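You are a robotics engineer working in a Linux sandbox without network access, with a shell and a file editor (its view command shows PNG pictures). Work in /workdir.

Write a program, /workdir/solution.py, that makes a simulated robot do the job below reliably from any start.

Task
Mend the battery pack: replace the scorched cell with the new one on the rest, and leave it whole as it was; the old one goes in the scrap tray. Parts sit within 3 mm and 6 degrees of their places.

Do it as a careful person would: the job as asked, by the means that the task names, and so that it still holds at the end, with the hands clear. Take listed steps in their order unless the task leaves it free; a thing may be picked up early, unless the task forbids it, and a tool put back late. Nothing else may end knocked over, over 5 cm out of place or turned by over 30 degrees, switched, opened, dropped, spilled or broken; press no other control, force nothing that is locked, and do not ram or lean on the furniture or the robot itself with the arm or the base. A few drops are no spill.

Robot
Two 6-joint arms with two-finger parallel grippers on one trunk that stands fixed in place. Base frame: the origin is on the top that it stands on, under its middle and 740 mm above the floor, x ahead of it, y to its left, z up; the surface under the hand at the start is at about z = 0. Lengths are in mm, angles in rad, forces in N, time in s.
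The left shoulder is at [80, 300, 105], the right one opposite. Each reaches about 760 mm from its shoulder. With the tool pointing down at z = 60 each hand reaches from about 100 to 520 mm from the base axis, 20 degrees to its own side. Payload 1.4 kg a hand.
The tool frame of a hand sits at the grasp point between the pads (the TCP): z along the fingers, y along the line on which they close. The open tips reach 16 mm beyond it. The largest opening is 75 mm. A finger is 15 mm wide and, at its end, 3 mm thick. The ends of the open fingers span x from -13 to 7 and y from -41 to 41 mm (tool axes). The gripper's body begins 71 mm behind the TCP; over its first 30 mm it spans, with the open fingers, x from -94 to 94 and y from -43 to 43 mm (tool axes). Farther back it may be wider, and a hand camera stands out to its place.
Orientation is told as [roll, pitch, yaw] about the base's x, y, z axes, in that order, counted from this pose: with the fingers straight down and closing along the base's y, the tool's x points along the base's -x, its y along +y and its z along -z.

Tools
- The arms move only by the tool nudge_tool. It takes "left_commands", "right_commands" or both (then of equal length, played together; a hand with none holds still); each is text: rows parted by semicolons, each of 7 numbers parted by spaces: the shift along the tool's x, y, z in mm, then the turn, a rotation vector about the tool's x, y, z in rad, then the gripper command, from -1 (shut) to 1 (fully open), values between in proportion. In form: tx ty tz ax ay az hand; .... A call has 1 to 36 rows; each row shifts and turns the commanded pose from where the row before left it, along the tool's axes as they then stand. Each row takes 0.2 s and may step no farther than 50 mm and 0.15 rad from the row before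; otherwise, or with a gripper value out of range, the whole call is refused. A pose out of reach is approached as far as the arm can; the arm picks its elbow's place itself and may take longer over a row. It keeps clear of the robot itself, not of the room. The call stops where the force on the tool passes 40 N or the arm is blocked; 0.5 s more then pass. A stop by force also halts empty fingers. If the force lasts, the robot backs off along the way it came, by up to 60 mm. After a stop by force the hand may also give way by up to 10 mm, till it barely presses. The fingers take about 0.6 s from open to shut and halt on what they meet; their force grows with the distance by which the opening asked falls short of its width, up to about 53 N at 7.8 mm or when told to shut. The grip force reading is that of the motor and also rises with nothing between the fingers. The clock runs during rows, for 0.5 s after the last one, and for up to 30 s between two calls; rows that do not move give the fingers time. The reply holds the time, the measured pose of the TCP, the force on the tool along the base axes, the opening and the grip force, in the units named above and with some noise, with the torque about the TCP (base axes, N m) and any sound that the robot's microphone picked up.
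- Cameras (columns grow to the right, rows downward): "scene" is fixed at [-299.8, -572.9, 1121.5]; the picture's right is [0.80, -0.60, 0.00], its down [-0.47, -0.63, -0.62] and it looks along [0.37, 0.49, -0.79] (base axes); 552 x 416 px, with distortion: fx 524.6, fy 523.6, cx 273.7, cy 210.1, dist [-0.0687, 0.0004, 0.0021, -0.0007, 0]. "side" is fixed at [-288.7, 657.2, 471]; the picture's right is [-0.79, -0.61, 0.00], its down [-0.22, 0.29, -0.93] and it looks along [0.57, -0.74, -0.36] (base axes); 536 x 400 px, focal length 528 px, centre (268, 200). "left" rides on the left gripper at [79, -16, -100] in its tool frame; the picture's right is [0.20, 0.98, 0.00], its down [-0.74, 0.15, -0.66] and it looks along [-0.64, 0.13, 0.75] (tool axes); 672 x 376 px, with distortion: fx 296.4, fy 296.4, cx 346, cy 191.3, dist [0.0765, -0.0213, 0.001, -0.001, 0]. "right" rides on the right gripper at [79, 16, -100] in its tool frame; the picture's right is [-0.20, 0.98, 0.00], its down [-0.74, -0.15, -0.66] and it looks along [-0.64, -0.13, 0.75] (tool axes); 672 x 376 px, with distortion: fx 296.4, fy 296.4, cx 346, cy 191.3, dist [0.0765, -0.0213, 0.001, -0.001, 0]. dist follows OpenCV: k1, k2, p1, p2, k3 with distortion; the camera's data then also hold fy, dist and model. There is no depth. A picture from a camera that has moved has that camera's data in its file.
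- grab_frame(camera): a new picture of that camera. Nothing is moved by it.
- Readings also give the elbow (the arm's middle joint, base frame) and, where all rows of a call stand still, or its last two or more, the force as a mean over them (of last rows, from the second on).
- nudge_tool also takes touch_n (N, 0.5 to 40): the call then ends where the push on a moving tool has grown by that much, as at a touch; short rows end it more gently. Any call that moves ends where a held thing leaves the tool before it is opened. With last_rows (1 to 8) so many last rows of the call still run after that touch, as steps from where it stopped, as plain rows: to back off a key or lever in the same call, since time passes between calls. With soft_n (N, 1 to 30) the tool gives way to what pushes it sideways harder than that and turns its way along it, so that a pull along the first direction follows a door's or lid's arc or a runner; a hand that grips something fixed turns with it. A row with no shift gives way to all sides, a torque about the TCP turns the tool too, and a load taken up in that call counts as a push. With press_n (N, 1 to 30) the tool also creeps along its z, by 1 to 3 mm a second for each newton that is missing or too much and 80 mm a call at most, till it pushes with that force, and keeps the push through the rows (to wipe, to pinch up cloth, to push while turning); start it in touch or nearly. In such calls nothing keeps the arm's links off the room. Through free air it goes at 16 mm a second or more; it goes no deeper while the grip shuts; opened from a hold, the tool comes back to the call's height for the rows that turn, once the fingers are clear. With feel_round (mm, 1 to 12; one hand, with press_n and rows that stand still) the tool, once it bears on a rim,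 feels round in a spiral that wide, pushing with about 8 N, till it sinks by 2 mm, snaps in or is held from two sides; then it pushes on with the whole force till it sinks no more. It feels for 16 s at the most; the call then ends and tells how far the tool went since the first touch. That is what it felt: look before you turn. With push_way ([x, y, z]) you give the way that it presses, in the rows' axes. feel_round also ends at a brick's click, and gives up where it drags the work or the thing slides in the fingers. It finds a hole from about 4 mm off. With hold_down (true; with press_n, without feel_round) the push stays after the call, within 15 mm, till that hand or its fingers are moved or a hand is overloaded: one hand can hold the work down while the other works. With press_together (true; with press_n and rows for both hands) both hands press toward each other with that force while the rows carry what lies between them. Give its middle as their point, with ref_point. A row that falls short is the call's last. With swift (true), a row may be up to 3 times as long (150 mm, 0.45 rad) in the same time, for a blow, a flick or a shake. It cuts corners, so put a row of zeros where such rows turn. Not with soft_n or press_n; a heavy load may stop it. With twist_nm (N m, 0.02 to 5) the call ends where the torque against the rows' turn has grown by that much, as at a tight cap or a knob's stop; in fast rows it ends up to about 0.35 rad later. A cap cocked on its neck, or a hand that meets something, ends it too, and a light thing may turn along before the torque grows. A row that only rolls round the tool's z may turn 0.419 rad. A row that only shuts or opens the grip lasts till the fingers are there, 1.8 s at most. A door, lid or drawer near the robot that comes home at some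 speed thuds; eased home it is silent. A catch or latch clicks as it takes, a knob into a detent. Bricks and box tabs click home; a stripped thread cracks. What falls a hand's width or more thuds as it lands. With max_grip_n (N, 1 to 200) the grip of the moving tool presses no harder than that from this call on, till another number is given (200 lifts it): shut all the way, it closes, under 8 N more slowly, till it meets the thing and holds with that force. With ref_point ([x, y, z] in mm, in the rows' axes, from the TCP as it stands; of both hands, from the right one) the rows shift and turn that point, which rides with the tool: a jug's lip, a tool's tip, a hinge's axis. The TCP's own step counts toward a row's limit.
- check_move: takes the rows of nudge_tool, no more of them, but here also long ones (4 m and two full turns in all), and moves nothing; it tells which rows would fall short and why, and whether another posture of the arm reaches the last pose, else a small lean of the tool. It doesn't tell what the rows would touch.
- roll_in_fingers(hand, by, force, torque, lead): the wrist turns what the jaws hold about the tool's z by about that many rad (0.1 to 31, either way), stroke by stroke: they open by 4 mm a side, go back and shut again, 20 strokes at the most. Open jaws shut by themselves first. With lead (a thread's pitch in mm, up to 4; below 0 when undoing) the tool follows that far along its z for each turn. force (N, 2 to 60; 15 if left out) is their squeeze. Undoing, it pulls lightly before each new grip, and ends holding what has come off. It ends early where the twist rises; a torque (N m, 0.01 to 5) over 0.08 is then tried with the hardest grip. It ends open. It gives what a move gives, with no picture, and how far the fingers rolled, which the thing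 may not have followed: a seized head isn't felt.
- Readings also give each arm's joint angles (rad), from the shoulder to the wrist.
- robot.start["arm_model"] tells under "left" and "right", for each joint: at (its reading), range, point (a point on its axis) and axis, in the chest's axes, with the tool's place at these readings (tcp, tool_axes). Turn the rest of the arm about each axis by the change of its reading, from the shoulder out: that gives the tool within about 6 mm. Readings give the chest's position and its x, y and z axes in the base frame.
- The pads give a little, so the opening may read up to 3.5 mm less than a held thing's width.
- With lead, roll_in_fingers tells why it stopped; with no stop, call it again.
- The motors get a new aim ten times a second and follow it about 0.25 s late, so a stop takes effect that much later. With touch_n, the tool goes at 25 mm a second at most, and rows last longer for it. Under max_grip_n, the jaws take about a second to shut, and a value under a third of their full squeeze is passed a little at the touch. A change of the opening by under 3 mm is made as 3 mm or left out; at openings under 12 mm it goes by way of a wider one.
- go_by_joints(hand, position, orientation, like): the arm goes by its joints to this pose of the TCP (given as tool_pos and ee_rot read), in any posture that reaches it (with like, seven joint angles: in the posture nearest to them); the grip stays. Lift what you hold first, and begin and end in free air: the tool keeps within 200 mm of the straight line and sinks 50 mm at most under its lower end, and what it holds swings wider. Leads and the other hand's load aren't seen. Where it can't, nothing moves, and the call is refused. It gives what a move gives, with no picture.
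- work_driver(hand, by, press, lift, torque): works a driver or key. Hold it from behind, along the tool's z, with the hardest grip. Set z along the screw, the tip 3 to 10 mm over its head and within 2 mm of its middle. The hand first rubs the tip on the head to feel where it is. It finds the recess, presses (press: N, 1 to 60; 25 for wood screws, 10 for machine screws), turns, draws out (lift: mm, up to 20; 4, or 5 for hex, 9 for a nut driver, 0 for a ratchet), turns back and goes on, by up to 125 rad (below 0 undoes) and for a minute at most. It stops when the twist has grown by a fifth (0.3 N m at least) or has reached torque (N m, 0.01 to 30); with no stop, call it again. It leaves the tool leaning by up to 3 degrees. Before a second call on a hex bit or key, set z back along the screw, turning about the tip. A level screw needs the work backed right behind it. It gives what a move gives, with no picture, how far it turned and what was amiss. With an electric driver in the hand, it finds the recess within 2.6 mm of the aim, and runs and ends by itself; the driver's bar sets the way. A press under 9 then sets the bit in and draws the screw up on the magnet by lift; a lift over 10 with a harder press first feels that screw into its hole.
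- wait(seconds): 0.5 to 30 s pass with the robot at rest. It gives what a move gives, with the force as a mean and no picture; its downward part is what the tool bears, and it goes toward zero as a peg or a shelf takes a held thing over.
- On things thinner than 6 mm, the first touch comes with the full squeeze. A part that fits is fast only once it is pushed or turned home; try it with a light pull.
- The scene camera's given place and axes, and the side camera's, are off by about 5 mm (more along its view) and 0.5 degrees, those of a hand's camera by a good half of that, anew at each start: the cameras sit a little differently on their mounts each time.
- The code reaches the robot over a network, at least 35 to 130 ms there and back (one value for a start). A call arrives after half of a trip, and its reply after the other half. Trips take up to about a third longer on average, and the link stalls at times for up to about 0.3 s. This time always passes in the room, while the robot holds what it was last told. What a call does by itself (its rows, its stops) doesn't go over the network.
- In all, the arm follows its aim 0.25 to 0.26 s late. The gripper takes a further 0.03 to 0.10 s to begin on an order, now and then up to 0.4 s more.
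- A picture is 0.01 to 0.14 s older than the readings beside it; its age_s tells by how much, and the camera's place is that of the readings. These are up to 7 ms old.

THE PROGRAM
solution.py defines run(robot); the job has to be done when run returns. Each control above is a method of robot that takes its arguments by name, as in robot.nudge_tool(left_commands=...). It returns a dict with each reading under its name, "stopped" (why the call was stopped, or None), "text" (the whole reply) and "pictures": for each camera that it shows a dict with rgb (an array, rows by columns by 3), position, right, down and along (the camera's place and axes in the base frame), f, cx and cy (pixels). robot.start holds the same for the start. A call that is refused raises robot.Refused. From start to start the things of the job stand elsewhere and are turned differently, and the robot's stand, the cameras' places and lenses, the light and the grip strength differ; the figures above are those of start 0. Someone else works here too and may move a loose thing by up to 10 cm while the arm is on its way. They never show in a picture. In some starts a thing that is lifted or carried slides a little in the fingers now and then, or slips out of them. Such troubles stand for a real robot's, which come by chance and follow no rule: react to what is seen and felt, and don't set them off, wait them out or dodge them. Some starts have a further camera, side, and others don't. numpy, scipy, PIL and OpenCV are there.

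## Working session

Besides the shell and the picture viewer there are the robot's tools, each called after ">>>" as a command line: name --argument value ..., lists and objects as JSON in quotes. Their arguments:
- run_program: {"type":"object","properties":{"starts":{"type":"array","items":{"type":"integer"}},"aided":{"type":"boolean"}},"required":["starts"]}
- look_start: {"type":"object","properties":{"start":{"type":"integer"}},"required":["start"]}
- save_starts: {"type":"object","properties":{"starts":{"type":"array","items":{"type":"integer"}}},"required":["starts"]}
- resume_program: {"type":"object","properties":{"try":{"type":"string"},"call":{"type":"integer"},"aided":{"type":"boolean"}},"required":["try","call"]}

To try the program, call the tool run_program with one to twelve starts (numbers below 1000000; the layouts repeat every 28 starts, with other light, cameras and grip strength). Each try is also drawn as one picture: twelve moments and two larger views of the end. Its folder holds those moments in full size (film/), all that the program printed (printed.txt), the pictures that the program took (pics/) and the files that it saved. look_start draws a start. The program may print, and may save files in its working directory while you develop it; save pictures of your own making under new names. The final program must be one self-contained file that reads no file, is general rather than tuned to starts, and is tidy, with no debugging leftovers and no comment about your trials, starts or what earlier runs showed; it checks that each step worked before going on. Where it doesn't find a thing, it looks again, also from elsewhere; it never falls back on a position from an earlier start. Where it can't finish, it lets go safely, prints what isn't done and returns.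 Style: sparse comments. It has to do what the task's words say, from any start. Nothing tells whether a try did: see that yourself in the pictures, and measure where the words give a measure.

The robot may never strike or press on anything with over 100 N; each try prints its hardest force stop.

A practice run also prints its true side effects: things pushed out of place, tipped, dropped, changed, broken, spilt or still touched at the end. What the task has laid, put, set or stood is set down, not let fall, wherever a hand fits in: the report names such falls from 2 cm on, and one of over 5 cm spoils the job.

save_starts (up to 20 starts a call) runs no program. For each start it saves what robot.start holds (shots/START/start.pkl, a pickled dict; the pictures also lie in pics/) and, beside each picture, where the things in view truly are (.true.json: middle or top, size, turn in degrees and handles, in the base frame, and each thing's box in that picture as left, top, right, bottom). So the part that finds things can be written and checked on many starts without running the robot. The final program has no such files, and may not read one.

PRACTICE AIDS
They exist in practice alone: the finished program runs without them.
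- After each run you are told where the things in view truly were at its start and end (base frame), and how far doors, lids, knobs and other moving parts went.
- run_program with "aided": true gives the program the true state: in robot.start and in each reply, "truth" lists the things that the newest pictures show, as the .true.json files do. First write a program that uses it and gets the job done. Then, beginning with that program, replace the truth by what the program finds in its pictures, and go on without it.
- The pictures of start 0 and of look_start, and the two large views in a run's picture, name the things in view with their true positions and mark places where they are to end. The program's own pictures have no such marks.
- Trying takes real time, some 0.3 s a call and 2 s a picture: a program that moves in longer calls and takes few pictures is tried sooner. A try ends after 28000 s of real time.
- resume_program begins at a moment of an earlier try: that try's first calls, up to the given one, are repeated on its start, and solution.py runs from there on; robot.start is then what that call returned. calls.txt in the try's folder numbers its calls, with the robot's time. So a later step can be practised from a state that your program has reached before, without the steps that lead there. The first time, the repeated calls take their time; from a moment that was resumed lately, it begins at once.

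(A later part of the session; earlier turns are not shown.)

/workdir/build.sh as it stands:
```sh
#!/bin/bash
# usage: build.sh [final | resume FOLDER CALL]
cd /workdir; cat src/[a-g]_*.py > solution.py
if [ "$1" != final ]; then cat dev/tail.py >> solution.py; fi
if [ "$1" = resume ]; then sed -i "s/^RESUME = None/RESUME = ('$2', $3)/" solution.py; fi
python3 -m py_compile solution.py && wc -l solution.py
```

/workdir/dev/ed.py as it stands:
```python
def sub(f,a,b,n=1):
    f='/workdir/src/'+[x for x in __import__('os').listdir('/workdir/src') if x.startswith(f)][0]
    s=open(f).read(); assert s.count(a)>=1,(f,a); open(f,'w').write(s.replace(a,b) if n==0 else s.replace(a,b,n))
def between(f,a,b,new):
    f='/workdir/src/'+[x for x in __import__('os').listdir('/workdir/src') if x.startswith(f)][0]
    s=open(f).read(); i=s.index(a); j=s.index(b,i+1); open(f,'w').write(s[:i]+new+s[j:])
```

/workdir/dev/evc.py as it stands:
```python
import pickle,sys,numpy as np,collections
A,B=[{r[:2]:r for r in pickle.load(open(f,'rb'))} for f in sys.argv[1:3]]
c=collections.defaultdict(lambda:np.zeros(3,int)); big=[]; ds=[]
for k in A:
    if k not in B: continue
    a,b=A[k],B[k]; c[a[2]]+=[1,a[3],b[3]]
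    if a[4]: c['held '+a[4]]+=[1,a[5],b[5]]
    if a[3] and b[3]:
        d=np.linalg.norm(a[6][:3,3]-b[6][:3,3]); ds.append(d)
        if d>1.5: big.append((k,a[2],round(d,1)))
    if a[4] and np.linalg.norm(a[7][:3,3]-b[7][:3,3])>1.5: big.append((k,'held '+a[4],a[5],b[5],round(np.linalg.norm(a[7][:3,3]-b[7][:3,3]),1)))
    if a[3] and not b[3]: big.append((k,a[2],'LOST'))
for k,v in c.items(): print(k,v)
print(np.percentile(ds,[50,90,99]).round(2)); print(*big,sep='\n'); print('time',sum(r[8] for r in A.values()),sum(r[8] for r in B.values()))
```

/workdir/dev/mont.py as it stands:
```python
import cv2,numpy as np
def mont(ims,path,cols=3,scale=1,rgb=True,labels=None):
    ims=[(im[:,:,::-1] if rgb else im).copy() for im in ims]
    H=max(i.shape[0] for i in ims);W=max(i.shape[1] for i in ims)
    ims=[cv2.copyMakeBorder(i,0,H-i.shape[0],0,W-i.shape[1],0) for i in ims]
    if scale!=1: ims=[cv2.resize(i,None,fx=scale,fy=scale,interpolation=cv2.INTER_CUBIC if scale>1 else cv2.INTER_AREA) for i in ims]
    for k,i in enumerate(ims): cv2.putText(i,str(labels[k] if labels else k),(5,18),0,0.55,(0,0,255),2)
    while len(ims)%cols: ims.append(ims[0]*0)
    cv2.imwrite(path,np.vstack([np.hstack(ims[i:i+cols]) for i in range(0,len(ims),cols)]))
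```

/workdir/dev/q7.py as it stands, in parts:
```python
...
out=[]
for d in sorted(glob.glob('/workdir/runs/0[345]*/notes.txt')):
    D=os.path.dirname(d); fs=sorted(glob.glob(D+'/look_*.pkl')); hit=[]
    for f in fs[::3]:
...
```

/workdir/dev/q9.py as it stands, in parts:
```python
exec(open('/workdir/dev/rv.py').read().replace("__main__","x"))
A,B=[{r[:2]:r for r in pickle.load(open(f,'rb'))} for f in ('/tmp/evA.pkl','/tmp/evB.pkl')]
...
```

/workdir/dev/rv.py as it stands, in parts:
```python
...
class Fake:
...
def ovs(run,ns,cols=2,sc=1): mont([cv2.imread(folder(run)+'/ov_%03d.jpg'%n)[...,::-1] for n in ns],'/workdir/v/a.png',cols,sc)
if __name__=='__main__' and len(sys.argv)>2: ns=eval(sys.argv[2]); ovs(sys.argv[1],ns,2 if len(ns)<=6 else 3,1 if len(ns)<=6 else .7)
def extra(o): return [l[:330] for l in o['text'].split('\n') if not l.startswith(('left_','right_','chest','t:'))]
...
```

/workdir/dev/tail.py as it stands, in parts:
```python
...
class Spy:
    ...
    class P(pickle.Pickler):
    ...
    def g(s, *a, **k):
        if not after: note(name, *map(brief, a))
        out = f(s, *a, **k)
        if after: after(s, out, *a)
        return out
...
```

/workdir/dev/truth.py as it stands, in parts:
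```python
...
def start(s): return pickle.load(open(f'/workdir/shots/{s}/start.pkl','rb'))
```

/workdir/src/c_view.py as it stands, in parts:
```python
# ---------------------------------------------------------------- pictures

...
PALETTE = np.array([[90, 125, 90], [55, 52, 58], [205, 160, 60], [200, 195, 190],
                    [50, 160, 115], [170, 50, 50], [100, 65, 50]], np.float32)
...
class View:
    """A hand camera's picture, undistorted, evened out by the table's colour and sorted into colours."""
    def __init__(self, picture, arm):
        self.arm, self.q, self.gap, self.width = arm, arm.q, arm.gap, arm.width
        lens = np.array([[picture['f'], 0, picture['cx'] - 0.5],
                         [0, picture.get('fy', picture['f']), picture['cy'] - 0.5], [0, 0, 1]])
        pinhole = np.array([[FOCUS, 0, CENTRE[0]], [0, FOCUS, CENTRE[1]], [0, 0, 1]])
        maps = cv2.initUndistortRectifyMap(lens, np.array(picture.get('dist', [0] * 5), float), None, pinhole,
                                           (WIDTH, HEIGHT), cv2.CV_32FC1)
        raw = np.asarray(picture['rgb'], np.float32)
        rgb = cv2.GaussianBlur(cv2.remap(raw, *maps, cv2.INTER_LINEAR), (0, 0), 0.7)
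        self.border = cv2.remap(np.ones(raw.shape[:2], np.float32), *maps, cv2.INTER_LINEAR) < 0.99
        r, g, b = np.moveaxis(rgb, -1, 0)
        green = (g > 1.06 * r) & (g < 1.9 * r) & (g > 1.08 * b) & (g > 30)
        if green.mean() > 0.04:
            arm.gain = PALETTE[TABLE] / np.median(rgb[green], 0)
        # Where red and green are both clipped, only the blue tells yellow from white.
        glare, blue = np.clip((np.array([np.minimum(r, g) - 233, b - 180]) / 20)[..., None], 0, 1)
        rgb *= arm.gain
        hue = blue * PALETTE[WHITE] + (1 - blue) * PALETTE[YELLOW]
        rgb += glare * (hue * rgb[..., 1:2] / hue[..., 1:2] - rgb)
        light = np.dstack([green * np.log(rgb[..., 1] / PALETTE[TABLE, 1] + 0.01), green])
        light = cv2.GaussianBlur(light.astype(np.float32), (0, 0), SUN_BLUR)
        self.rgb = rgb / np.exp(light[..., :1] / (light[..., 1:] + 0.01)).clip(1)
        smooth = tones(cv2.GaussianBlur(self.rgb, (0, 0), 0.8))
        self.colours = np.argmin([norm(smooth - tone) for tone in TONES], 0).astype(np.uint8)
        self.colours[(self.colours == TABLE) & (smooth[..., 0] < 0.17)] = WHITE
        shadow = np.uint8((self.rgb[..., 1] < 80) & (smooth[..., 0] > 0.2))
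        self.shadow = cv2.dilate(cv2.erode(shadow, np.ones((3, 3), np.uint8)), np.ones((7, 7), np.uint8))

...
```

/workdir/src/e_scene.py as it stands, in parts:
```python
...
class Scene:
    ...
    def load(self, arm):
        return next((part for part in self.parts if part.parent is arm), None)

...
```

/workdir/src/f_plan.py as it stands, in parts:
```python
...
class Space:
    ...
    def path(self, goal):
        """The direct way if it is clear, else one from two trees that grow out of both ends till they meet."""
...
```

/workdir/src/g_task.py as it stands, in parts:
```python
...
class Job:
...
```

View /workdir/v/a.png

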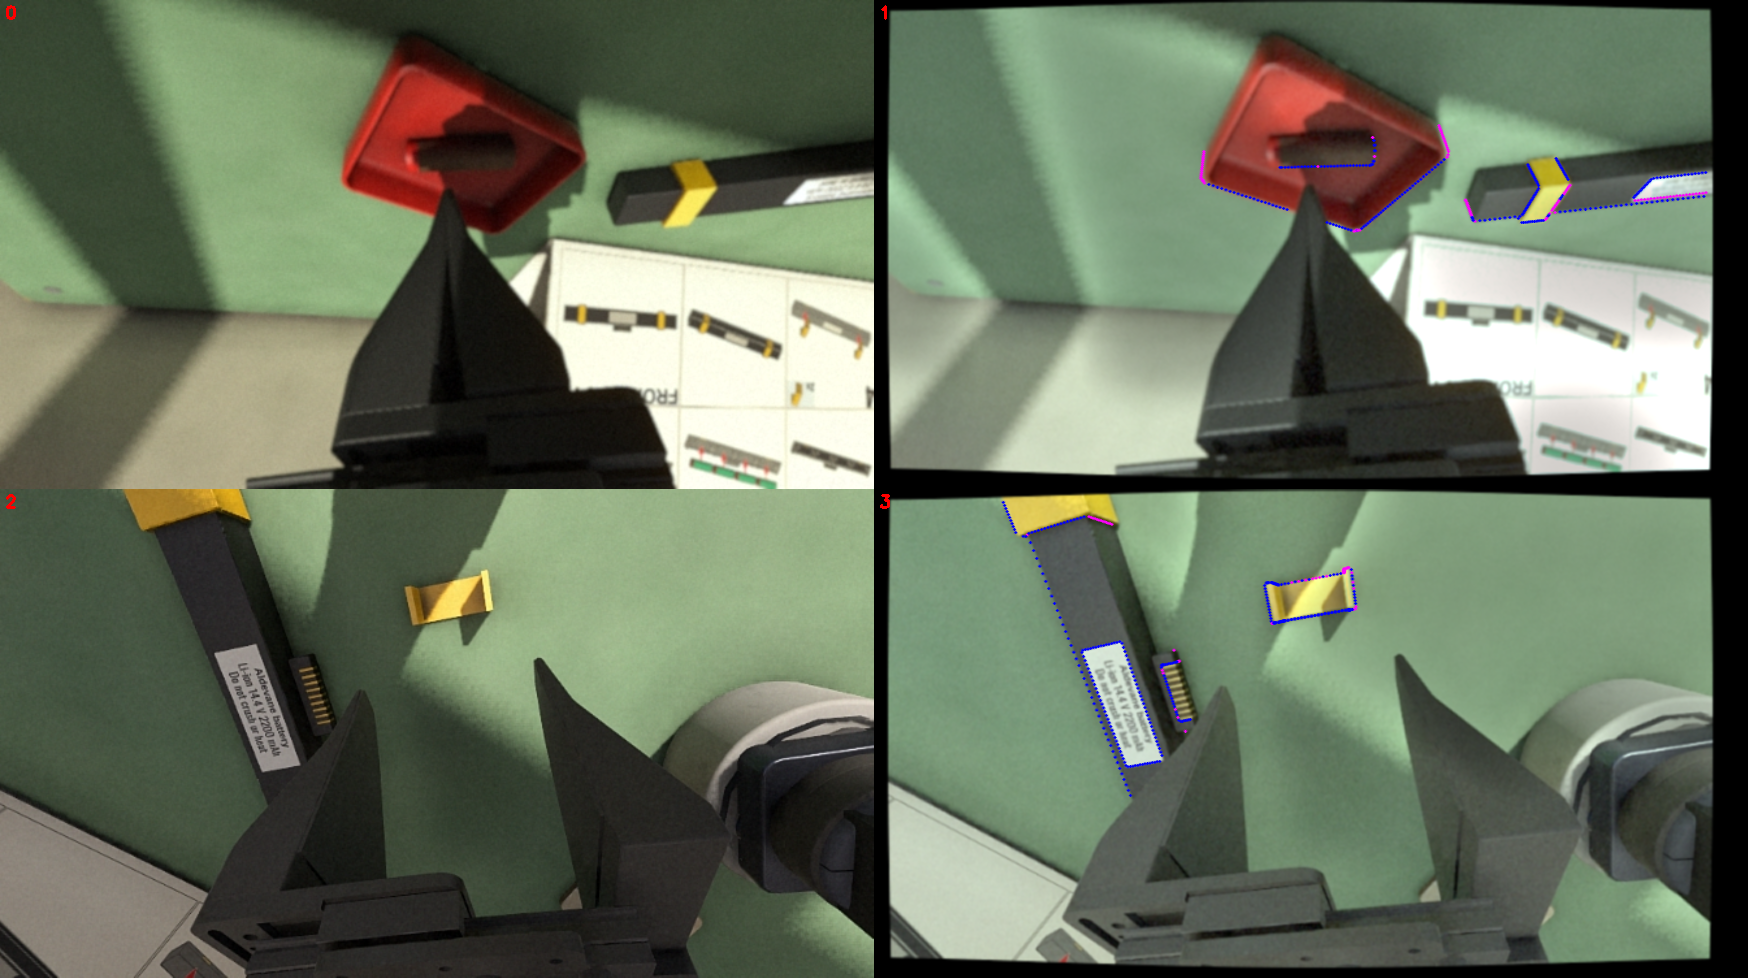

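```bash
cd /workdir && ./build.sh && ls shots | wc -l && ls shots | sort -n | tr '\n' ' ' && ls shots/0 shots/0/pics
```

```text
2123 solution.py
28
0 1 2 3 4 5 6 7 8 9 10 11 12 13 14 15 16 17 18 19 20 21 22 23 24 25 26 27 shots/0:
pics
start.pkl

shots/0/pics:
000_left.json
000_left.png
000_left.true.json
000_right.json
000_right.png
000_right.true.json
000_scene.json
000_scene.png
000_scene.true.json
000_side.json
000_side.png
000_side.true.json
```

>>> save_starts --starts '[5000,5001,5002,5003,5004,5005,5006,5007,5008,5009,5010,5011,5012,5013,5014,5015,5016,5017,5018,5019]'

```text
shots/5000: start.pkl, pics/000_scene.true.json, pics/000_right.true.json, pics/000_left.true.json, pics/000_side.true.json
shots/5001: start.pkl, pics/000_scene.true.json, pics/000_right.true.json, pics/000_left.true.json, pics/000_side.true.json
shots/5002: start.pkl, pics/000_scene.true.json, pics/000_right.true.json, pics/000_left.true.json, pics/000_side.true.json
shots/5003: start.pkl, pics/000_scene.true.json, pics/000_right.true.json, pics/000_left.true.json, pics/000_side.true.json
shots/5004: start.pkl, pics/000_scene.true.json, pics/000_right.true.json, pics/000_left.true.json, pics/000_side.true.json
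shots/5005: start.pkl, pics/000_scene.true.json, pics/000_right.true.json, pics/000_left.true.json, pics/000_side.true.json
shots/5006: start.pkl, pics/000_scene.true.json, pics/000_right.true.json, pics/000_left.true.json, pics/000_side.true.json
shots/5007: start.pkl, pics/000_scene.true.json, pics/000_right.true.json, pics/000_left.true.json, pics/000_side.true.json
shots/5008: start.pkl, pics/000_scene.true.json, pics/000_right.true.json, pics/000_left.true.json, pics/000_side.true.json
shots/5009: start.pkl, pics/000_scene.true.json, pics/000_right.true.json, pics/000_left.true.json, pics/000_side.true.json
shots/5010: start.pkl, pics/000_scene.true.json, pics/000_right.true.json, pics/000_left.true.json, pics/000_side.true.json
shots/5011: start.pkl, pics/000_scene.true.json, pics/000_right.true.json, pics/000_left.true.json, pics/000_side.true.json
shots/5012: start.pkl, pics/000_scene.true.json, pics/000_right.true.json, pics/000_left.true.json, pics/000_side.true.json
shots/5013: start.pkl, pics/000_scene.true.json, pics/000_right.true.json, pics/000_left.true.json, pics/000_side.true.json
shots/5014: start.pkl, pics/000_scene.true.json, pics/000_right.true.json, pics/000_left.true.json, pics/000_side.true.json
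shots/5015: start.pkl, pics/000_scene.true.json, pics/000_right.true.json, pics/000_left.true.json, pics/000_side.true.json
shots/5016: start.pkl, pics/000_scene.true.json, pics/000_right.true.json, pics/000_left.true.json, pics/000_side.true.json
shots/5017: start.pkl, pics/000_scene.true.json, pics/000_right.true.json, pics/000_left.true.json, pics/000_side.true.json
shots/5018: start.pkl, pics/000_scene.true.json, pics/000_right.true.json, pics/000_left.true.json, pics/000_side.true.json
shots/5019: start.pkl, pics/000_scene.true.json, pics/000_right.true.json, pics/000_left.true.json, pics/000_side.true.json
```

>>> save_starts --starts '[5020,5021,5022,5023,5024,5025,5026,5027,5028,5029,5030,5031,5032,5033,5034,5035,5036,5037,5038,5039]'

```text
shots/5020: start.pkl, pics/000_scene.true.json, pics/000_right.true.json, pics/000_left.true.json, pics/000_side.true.json
shots/5021: start.pkl, pics/000_scene.true.json, pics/000_right.true.json, pics/000_left.true.json, pics/000_side.true.json
shots/5022: start.pkl, pics/000_scene.true.json, pics/000_right.true.json, pics/000_left.true.json, pics/000_side.true.json
shots/5023: start.pkl, pics/000_scene.true.json, pics/000_right.true.json, pics/000_left.true.json, pics/000_side.true.json
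shots/5024: start.pkl, pics/000_scene.true.json, pics/000_right.true.json, pics/000_left.true.json, pics/000_side.true.json
shots/5025: start.pkl, pics/000_scene.true.json, pics/000_right.true.json, pics/000_left.true.json, pics/000_side.true.json
shots/5026: start.pkl, pics/000_scene.true.json, pics/000_right.true.json, pics/000_left.true.json, pics/000_side.true.json
shots/5027: start.pkl, pics/000_scene.true.json, pics/000_right.true.json, pics/000_left.true.json, pics/000_side.true.json
shots/5028: start.pkl, pics/000_scene.true.json, pics/000_right.true.json, pics/000_left.true.json, pics/000_side.true.json
shots/5029: start.pkl, pics/000_scene.true.json, pics/000_right.true.json, pics/000_left.true.json, pics/000_side.true.json
shots/5030: start.pkl, pics/000_scene.true.json, pics/000_right.true.json, pics/000_left.true.json, pics/000_side.true.json
shots/5031: start.pkl, pics/000_scene.true.json, pics/000_right.true.json, pics/000_left.true.json, pics/000_side.true.json
shots/5032: start.pkl, pics/000_scene.true.json, pics/000_right.true.json, pics/000_left.true.json, pics/000_side.true.json
shots/5033: start.pkl, pics/000_scene.true.json, pics/000_right.true.json, pics/000_left.true.json, pics/000_side.true.json
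shots/5034: start.pkl, pics/000_scene.true.json, pics/000_right.true.json, pics/000_left.true.json, pics/000_side.true.json
shots/5035: start.pkl, pics/000_scene.true.json, pics/000_right.true.json, pics/000_left.true.json, pics/000_side.true.json
shots/5036: start.pkl, pics/000_scene.true.json, pics/000_right.true.json, pics/000_left.true.json, pics/000_side.true.json
shots/5037: start.pkl, pics/000_scene.true.json, pics/000_right.true.json, pics/000_left.true.json, pics/000_side.true.json
shots/5038: start.pkl, pics/000_scene.true.json, pics/000_right.true.json, pics/000_left.true.json, pics/000_side.true.json
shots/5039: start.pkl, pics/000_scene.true.json, pics/000_right.true.json, pics/000_left.true.json, pics/000_side.true.json
```

>>> save_starts --starts '[5040,5041,5042,5043,5044,5045,5046,5047,5048,5049,5050,5051,5052,5053,5054,5055,5056,5057,5058,5059]'

```text
shots/5040: start.pkl, pics/000_scene.true.json, pics/000_right.true.json, pics/000_left.true.json, pics/000_side.true.json
shots/5041: start.pkl, pics/000_scene.true.json, pics/000_right.true.json, pics/000_left.true.json, pics/000_side.true.json
shots/5042: start.pkl, pics/000_scene.true.json, pics/000_right.true.json, pics/000_left.true.json, pics/000_side.true.json
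shots/5043: start.pkl, pics/000_scene.true.json, pics/000_right.true.json, pics/000_left.true.json, pics/000_side.true.json
shots/5044: start.pkl, pics/000_scene.true.json, pics/000_right.true.json, pics/000_left.true.json, pics/000_side.true.json
shots/5045: start.pkl, pics/000_scene.true.json, pics/000_right.true.json, pics/000_left.true.json, pics/000_side.true.json
shots/5046: start.pkl, pics/000_scene.true.json, pics/000_right.true.json, pics/000_left.true.json, pics/000_side.true.json
shots/5047: start.pkl, pics/000_scene.true.json, pics/000_right.true.json, pics/000_left.true.json, pics/000_side.true.json
shots/5048: start.pkl, pics/000_scene.true.json, pics/000_right.true.json, pics/000_left.true.json, pics/000_side.true.json
shots/5049: start.pkl, pics/000_scene.true.json, pics/000_right.true.json, pics/000_left.true.json, pics/000_side.true.json
shots/5050: start.pkl, pics/000_scene.true.json, pics/000_right.true.json, pics/000_left.true.json, pics/000_side.true.json
shots/5051: start.pkl, pics/000_scene.true.json, pics/000_right.true.json, pics/000_left.true.json, pics/000_side.true.json
shots/5052: start.pkl, pics/000_scene.true.json, pics/000_right.true.json, pics/000_left.true.json, pics/000_side.true.json
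shots/5053: start.pkl, pics/000_scene.true.json, pics/000_right.true.json, pics/000_left.true.json, pics/000_side.true.json
shots/5054: start.pkl, pics/000_scene.true.json, pics/000_right.true.json, pics/000_left.true.json, pics/000_side.true.json
shots/5055: start.pkl, pics/000_scene.true.json, pics/000_right.true.json, pics/000_left.true.json, pics/000_side.true.json
shots/5056: start.pkl, pics/000_scene.true.json, pics/000_right.true.json, pics/000_left.true.json, pics/000_side.true.json
shots/5057: start.pkl, pics/000_scene.true.json, pics/000_right.true.json, pics/000_left.true.json, pics/000_side.true.json
shots/5058: start.pkl, pics/000_scene.true.json, pics/000_right.true.json, pics/000_left.true.json, pics/000_side.true.json
shots/5059: start.pkl, pics/000_scene.true.json, pics/000_right.true.json, pics/000_left.true.json, pics/000_side.true.json
```

```bash
cd /workdir && cat > dev/q10.py <<'E'
exec(open('/workdir/dev/rv.py').read().replace("__main__","x"))
ims=[];rows=[]
for s in range(5000,5060):
    st=pickle.load(open('/workdir/shots/%d/start.pkl'%s,'rb')); P=st['pictures']; f=[]
    for c in ('left','right'):
        raw=cv2.GaussianBlur(np.asarray(P[c]['rgb'],np.float32),(0,0),1); r,g,b=np.moveaxis(raw,-1,0)
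        t=(g>1.06*r)&(g<1.9*r)&(g>1.08*b)&(g>30); m=np.median(raw[t],0) if t.any() else np.ones(3)
        gray=np.asarray(P[c]['rgb'],np.float32)[...,1]; noise=np.median(abs(gray-cv2.GaussianBlur(gray,(0,0),1))[t]) if t.any() else 0
        f+=[t.mean(),m[1],m[1]/m[0],m[1]/m[2],noise/m[1]*100,np.percentile(g[t],95)/np.percentile(g[t],20) if t.any() else 0]
    rows.append([s]+f)
    im=cv2.resize(np.asarray(P['scene']['rgb']),(184,139),interpolation=cv2.INTER_AREA).copy(); cv2.putText(im,str(s-5000),(150,132),0,.6,(255,0,255),2); ims.append(im)
R=np.array(rows)
for j,name in enumerate(['share','level','g/r','g/b','noise','sun']):
    v=np.minimum(R[:,1+j],R[:,7+j]); w=np.maximum(R[:,1+j],R[:,7+j])
    print(name,'low',[(int(R[i,0]),round(float(v[i]),2)) for i in np.argsort(v)[:3]],'high',[(int(R[i,0]),round(float(w[i]),2)) for i in np.argsort(-w)[:3]])
cv2.imwrite('/workdir/v/a.png',np.vstack([np.hstack(ims[i:i+10]) for i in range(0,60,10)])[...,::-1])
E
python3 dev/q10.py
```

```text
share low [(5026, 0.03), (5043, 0.04), (5054, 0.06)] high [(5003, 0.65), (5031, 0.63), (5004, 0.63)]
level low [(5015, 34.19), (5009, 66.46), (5021, 69.43)] high [(5025, 189.44), (5052, 189.3), (5040, 176.04)]
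g/r low [(5018, 1.07), (5013, 1.1), (5014, 1.1)] high [(5056, 1.35), (5041, 1.32), (5035, 1.32)]
g/b low [(5015, 1.14), (5025, 1.21), (5041, 1.21)] high [(5051, 1.54), (5013, 1.53), (5010, 1.48)]
noise low [(5011, 0.29), (5059, 0.3), (5017, 0.3)] high [(5025, 1.51), (5002, 1.35), (5020, 1.35)]
sun low [(5005, 1.11), (5033, 1.12), (5027, 1.12)] high [(5054, 3.41), (5015, 3.39), (5053, 2.47)]
```

View /workdir/v/a.png

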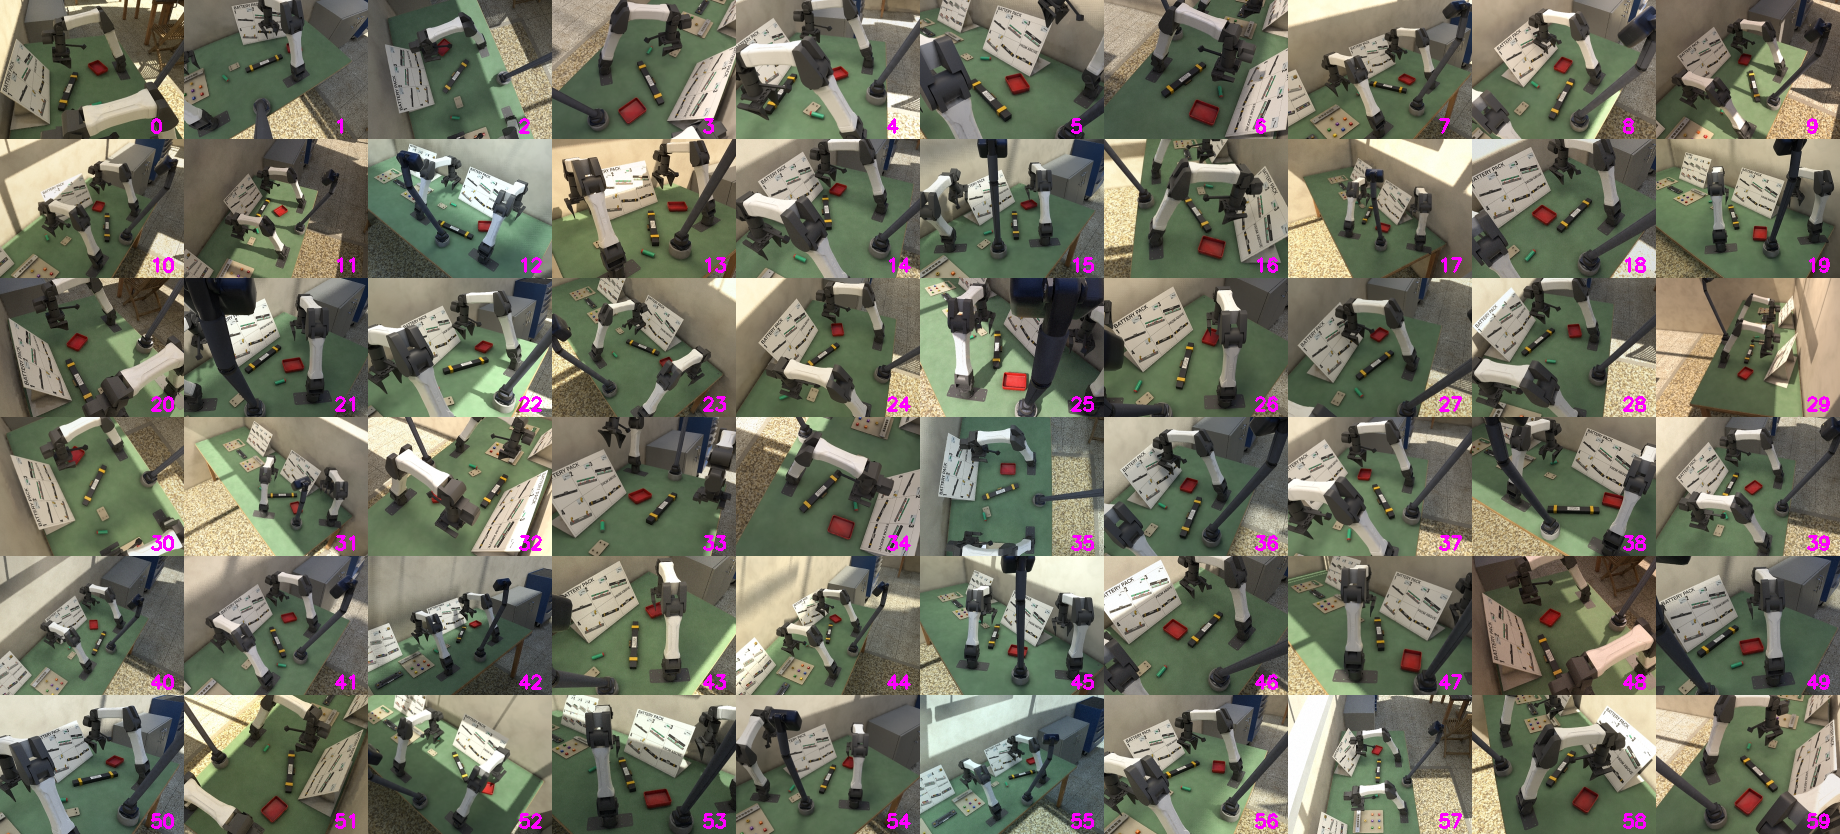

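```bash
cd /workdir && cat > dev/q11.py <<'E'
exec(open('/workdir/dev/rv.py').read().replace("__main__","x"))
ims=[]
for s in eval(sys.argv[1]):
    st=pickle.load(open('/workdir/shots/%d/start.pkl'%s,'rb')); J=Job(Fake(st))
    for a in J.arms:
        raw=np.asarray(st['pictures'][a.name]['rgb']); v=View(st['pictures'][a.name],a)
        ims+=[raw,np.vstack([PALETTE,[[0,0,255]]]).astype(np.uint8)[v.colours]]; print(s,a.name,a.gain,PALETTE[0]/a.gain)
mont(ims,'/workdir/v/a.png',4,.6)
E
python3 dev/q11.py "[5018,5013,5014,5015,5054]"
```

```text
5018 left [0.94 1.1  1.06] [ 95.76 113.56  84.71]
5018 right [0.77 1.   1.02] [117.25 125.2   88.25]
5013 left [0.84 1.06 1.17] [107.49 117.78  76.91]
5013 right [0.97 1.12 1.16] [ 92.79 111.32  77.87]
5014 left [0.92 1.16 1.19] [ 98.15 107.8   75.5 ]
5014 right [1.03 1.17 1.13] [ 87.42 107.19  79.93]
5015 left [2.91 3.66 3.  ] [30.95 34.12 30.02]
5015 right [1.07 1.16 1.05] [ 83.89 108.05  85.69]
5054 left [1.64 1.79 1.8 ] [55.03 69.8  49.91]
5054 right [1.33 1.5  1.43] [67.57 83.54 62.88]
```

View /workdir/v/a.png

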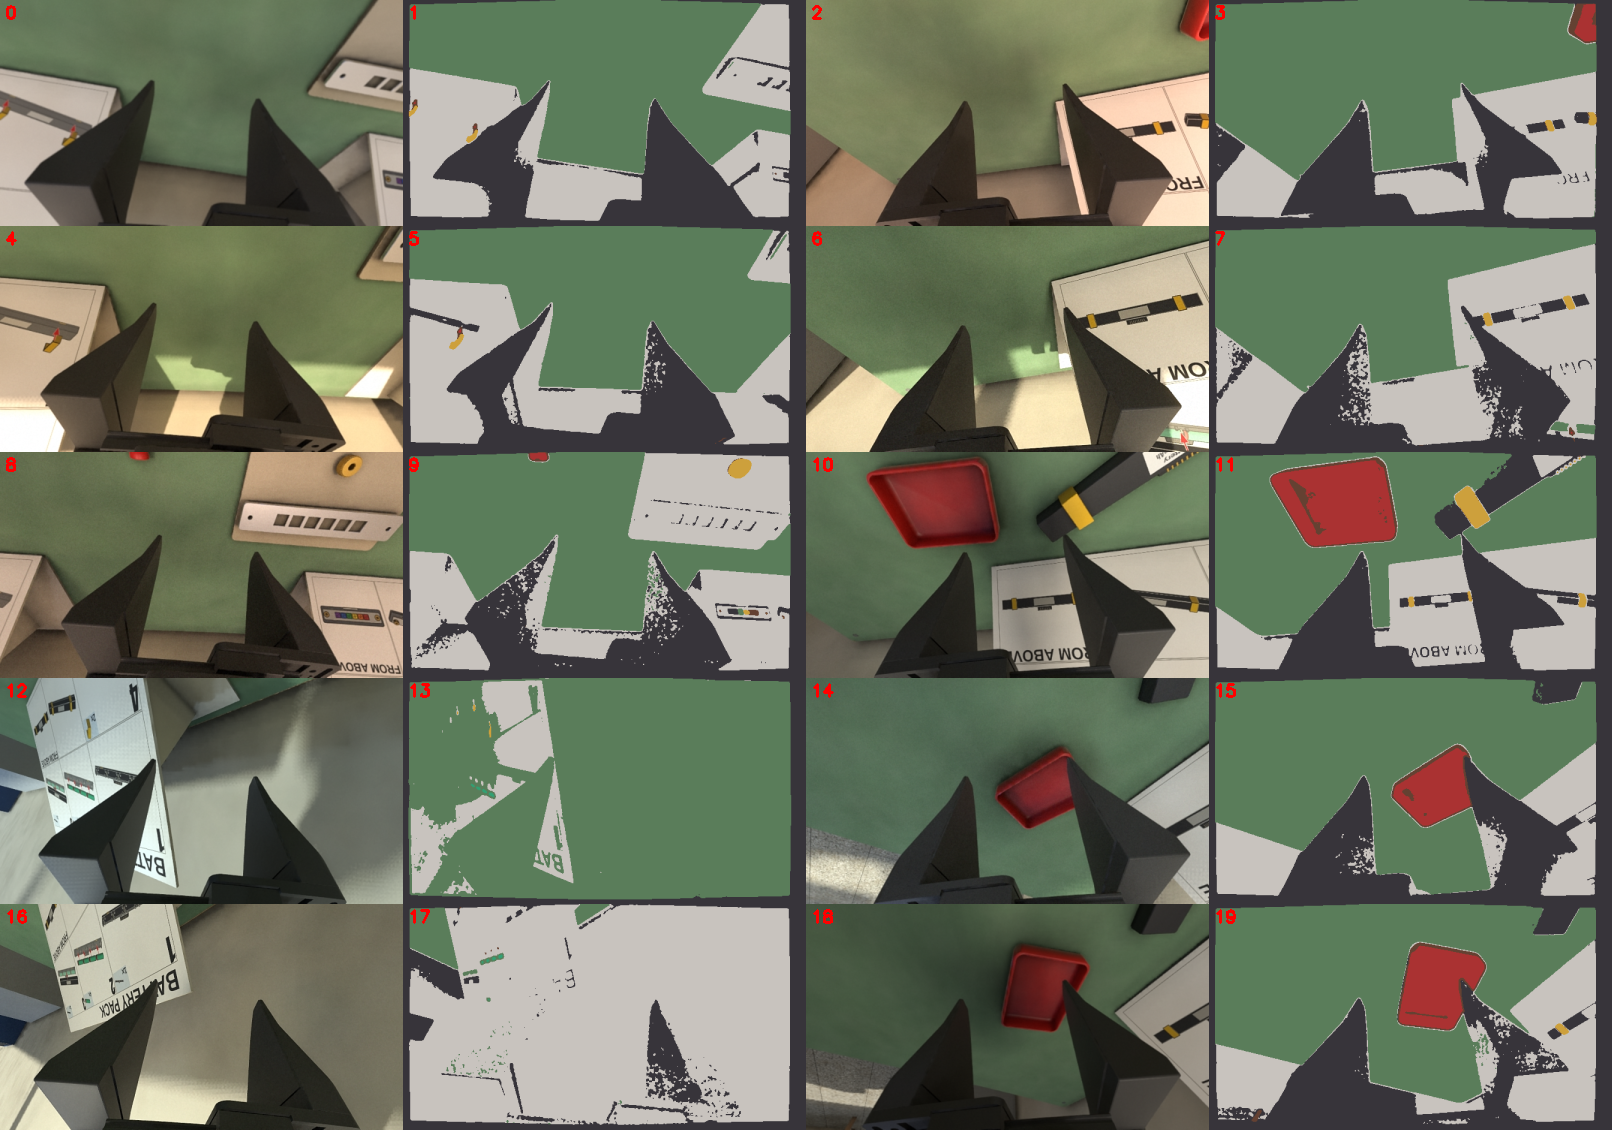

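```bash
cd /workdir && cat > dev/q12.py <<'E'
exec(open('/workdir/dev/rv.py').read().replace("__main__","x"))
def pics():
    for d in sorted(glob.glob('/workdir/shots/*')):
        st=pickle.load(open(d+'/start.pkl','rb'))
        for c in ('left','right'): yield d.split('/')[-1],c,0,st['pictures'][c]
    for d in sorted(glob.glob('/workdir/runs/0[345]*/notes.txt')):
        D=os.path.dirname(d); fs=sorted(glob.glob(D+'/look_*.pkl'))
        for f in fs[1:10:2]+fs[12::12]:
            try: _,c,p,_=pickle.load(gzip.open(f,'rb'))
            except Exception: continue
            yield D.split('/')[-1],c,int(f[-7:-4]),p
out=[]
for name,c,n,p in pics():
    out.append((name,c,n,cv2.resize(cv2.GaussianBlur(np.asarray(p['rgb'],np.float32),(0,0),0.7),None,fx=1/6,fy=1/6,interpolation=cv2.INTER_NEAREST).astype(np.float16)))
pickle.dump(out,open('/tmp/small.pkl','wb')); print(len(out))
E
python3 dev/q12.py; cat > dev/q13.py <<'E'
import pickle,numpy as np
D=pickle.load(open('/tmp/small.pkl','rb')); R=[]
for name,c,n,im in D:
    im=im.astype(np.float32); r,g,b=np.moveaxis(np.log(im+6),-1,0); G=g-(r+b)/2
    m=(G>0.16)&(G<0.5)&(g>r-0.03)&(g>b)
    r0,g0,b0=np.moveaxis(im,-1,0); old=(g0>1.06*r0)&(g0<1.9*r0)&(g0>1.08*b0)&(g0>30)
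    neutral=(G<0.16)&(G>-0.12)&(abs(r-b)<0.6)
    med=lambda m:np.median(im[m],0) if m.any() else np.ones(3)
    R.append((m.mean(),np.median(G[m]) if m.any() else 0,np.percentile(G[m],5) if m.any() else 0,np.median((g-r)[m]) if m.any() else 0,np.median((g-b)[m]) if m.any() else 0,np.median(G[neutral]),np.percentile(G[neutral],95),old.mean(),abs(np.log(med(m)/med(old))).max()))
R=np.array(R); ok=R[:,0]>0.12
np.set_printoptions(precision=3,suppress=True,linewidth=200)
for j,nm in enumerate('share G G5 g-r g-b neutralG neutral95 oldshare diff'.split()): print(nm,np.percentile(R[ok if 0<j<5 else slice(None),j],[0,0.3,2,20,50,80,98,99.7,100]))
for j,s in ((1,1),(5,-1),(8,-1)):
    for i in np.argsort(s*np.where(ok|(j!=1),R[:,j],9))[:7]: print(j,D[i][:3],R[i])
E
python3 dev/q13.py
```

```text
1092
share [0.033 0.043 0.138 0.35  0.479 0.593 0.716 0.74  0.762]
G [0.183 0.186 0.204 0.219 0.23  0.242 0.26  0.274 0.28 ]
G5 [0.164 0.169 0.18  0.197 0.207 0.219 0.234 0.252 0.26 ]
g-r [0.05  0.076 0.111 0.158 0.185 0.22  0.249 0.268 0.278]
g-b [0.143 0.174 0.197 0.24  0.275 0.308 0.347 0.358 0.403]
neutralG [-0.015 -0.009  0.001  0.017  0.032  0.044  0.067  0.079  0.083]
neutral95 [0.029 0.032 0.042 0.065 0.094 0.118 0.138 0.148 0.15 ]
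oldshare [0.034 0.057 0.135 0.35  0.48  0.595 0.72  0.748 0.766]
diff [0.    0.    0.    0.001 0.002 0.004 0.023 0.107 1.071]
1 ('037_start24', 'left', 250) [0.525 0.183 0.166 0.145 0.224 0.022 0.149 0.57  0.009]
1 ('037_start24', 'left', 195) [ 0.524  0.184  0.166  0.153  0.221 -0.01   0.133  0.547  0.001]
1 ('037_start24', 'left', 6) [ 0.366  0.185  0.169  0.147  0.23  -0.013  0.034  0.375  0.001]
1 ('5002', 'right', 0) [ 0.48   0.186  0.17   0.165  0.206 -0.011  0.087  0.488  0.001]
1 ('24', 'left', 0) [0.454 0.187 0.172 0.157 0.215 0.01  0.06  0.463 0.002]
1 ('037_start24', 'left', 10) [ 0.259  0.19   0.177  0.154  0.227 -0.     0.047  0.263  0.001]
1 ('5018', 'right', 0) [ 0.558  0.192  0.177  0.05   0.333 -0.002  0.048  0.175  0.037]
5 ('035_start11', 'left', 10) [0.361 0.27  0.216 0.246 0.295 0.083 0.124 0.375 0.024]
5 ('035_start11', 'left', 34) [0.597 0.269 0.246 0.256 0.28  0.082 0.122 0.612 0.005]
5 ('035_start11', 'left', 6) [0.393 0.276 0.255 0.26  0.292 0.081 0.115 0.404 0.002]
5 ('039_start1009', 'left', 264) [0.518 0.257 0.231 0.217 0.297 0.08  0.126 0.514 0.001]
5 ('056_start3031', 'left', 200) [0.634 0.269 0.239 0.209 0.329 0.079 0.137 0.627 0.003]
5 ('5056', 'left', 0) [0.44  0.265 0.243 0.278 0.251 0.077 0.118 0.52  0.014]
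5 ('035_start11', 'left', 201) [0.597 0.271 0.249 0.256 0.284 0.075 0.129 0.615 0.017]
8 ('5015', 'left', 0) [0.043 0.254 0.189 0.301 0.206 0.067 0.113 0.131 1.071]
8 ('5054', 'left', 0) [0.036 0.257 0.172 0.228 0.285 0.067 0.119 0.063 0.463]
8 ('3', 'left', 0) [0.043 0.225 0.195 0.227 0.22  0.034 0.08  0.054 0.418]
8 ('056_start3027', 'left', 171) [0.586 0.238 0.189 0.136 0.345 0.071 0.15  0.504 0.111]
8 ('5043', 'left', 0) [0.046 0.241 0.177 0.186 0.298 0.057 0.112 0.043 0.095]
8 ('056_start3031', 'left', 128) [0.403 0.264 0.178 0.203 0.332 0.064 0.141 0.32  0.086]
8 ('056_start3027', 'left', 227) [0.544 0.249 0.18  0.149 0.353 0.063 0.147 0.456 0.084]
```

```bash
cd /workdir && python3 - <<'E'
exec(open('/workdir/dev/ed.py').read())
sub('c', '''        green = (g > 1.06 * r) & (g < 1.9 * r) & (g > 1.08 * b) & (g > 30)
''', '''        tint = (g + 6) / np.sqrt((r + 6) * (b + 6))
        green = (tint > 1.16) & (tint < 1.55) & (g > np.maximum(0.95 * r, b)) & (g > 30)
''')
E
python3 dev/q11.py "[5018,5013,5015,5054,3,5043]"; python3 dev/ev.py /tmp/evC.pkl "059_start4007 059_start4009 056_start3027 037_start20 035_start11 039_start1011"; python3 dev/evc.py /tmp/evB.pkl /tmp/evC.pkl; ./build.sh
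```

```text
5018 left [0.94 1.1  1.06] [ 95.79 113.58  84.73]
5018 right [0.74 0.97 1.  ] [121.43 128.35  90.34]
5013 left [0.84 1.06 1.17] [107.37 117.66  76.82]
5013 right [0.97 1.12 1.16] [ 92.64 111.19  77.78]
5015 left [1. 1. 1.] [ 90. 125.  90.]
5015 right [1.07 1.15 1.05] [ 84.11 108.32  85.88]
5054 left [1. 1. 1.] [ 90. 125.  90.]
5054 right [1.33 1.5  1.43] [67.59 83.59 62.89]
3 left [1. 1. 1.] [ 90. 125.  90.]
3 right [0.82 0.9  0.85] [109.15 138.8  106.06]
5043 left [1. 1. 1.] [ 90. 125.  90.]
5043 right [0.99 1.12 1.12] [ 90.45 111.52  80.14]
439
pack [277 268 268]
held pack [12 12 12]
clip [78 78 77]
held clip [47 47 47]
lid [33 30 30]
held lid [16 12 12]
scorched cell [16 15 15]
held scorched cell [6 5 5]
scrap tray [10 10 10]
new cell [25 25 25]
held new cell [14 14 14]
[0.01 0.03 0.21]
(('037_start20', 170), 'held new cell', True, True, np.float64(2.1))
(('035_start11', 319), 'scorched cell', np.float64(8.9))
(('039_start1011', 402), 'clip', 'LOST')
(('039_start1011', 424), 'clip', np.float64(3.4))
time 249.57210154899988 209.90937989899993
2124 solution.py
```

View /workdir/v/a.png

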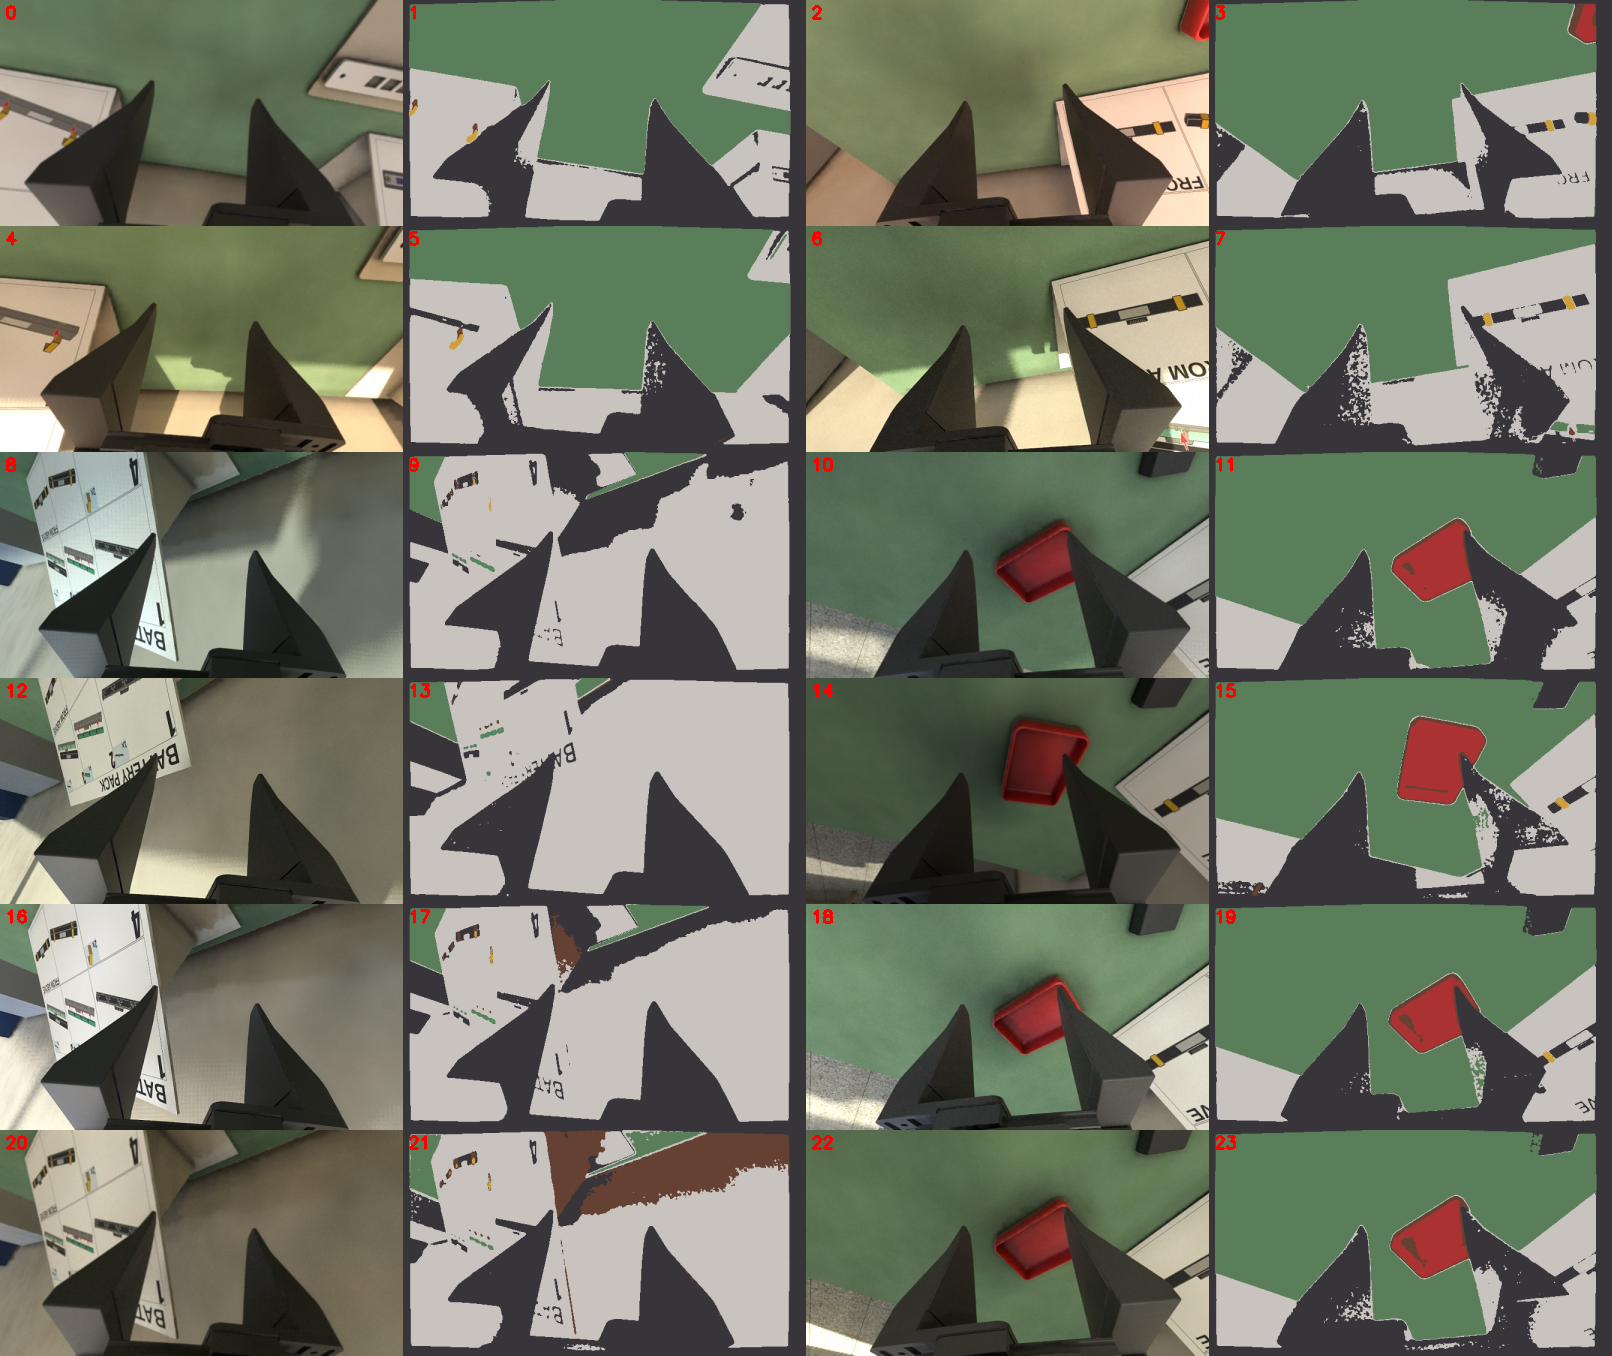

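```bash
cd /workdir && sed -i 's/if green.mean() > 0.04:/if green.mean() > 0.025:/' src/c_view.py && ./build.sh
```

```text
2124 solution.py
```

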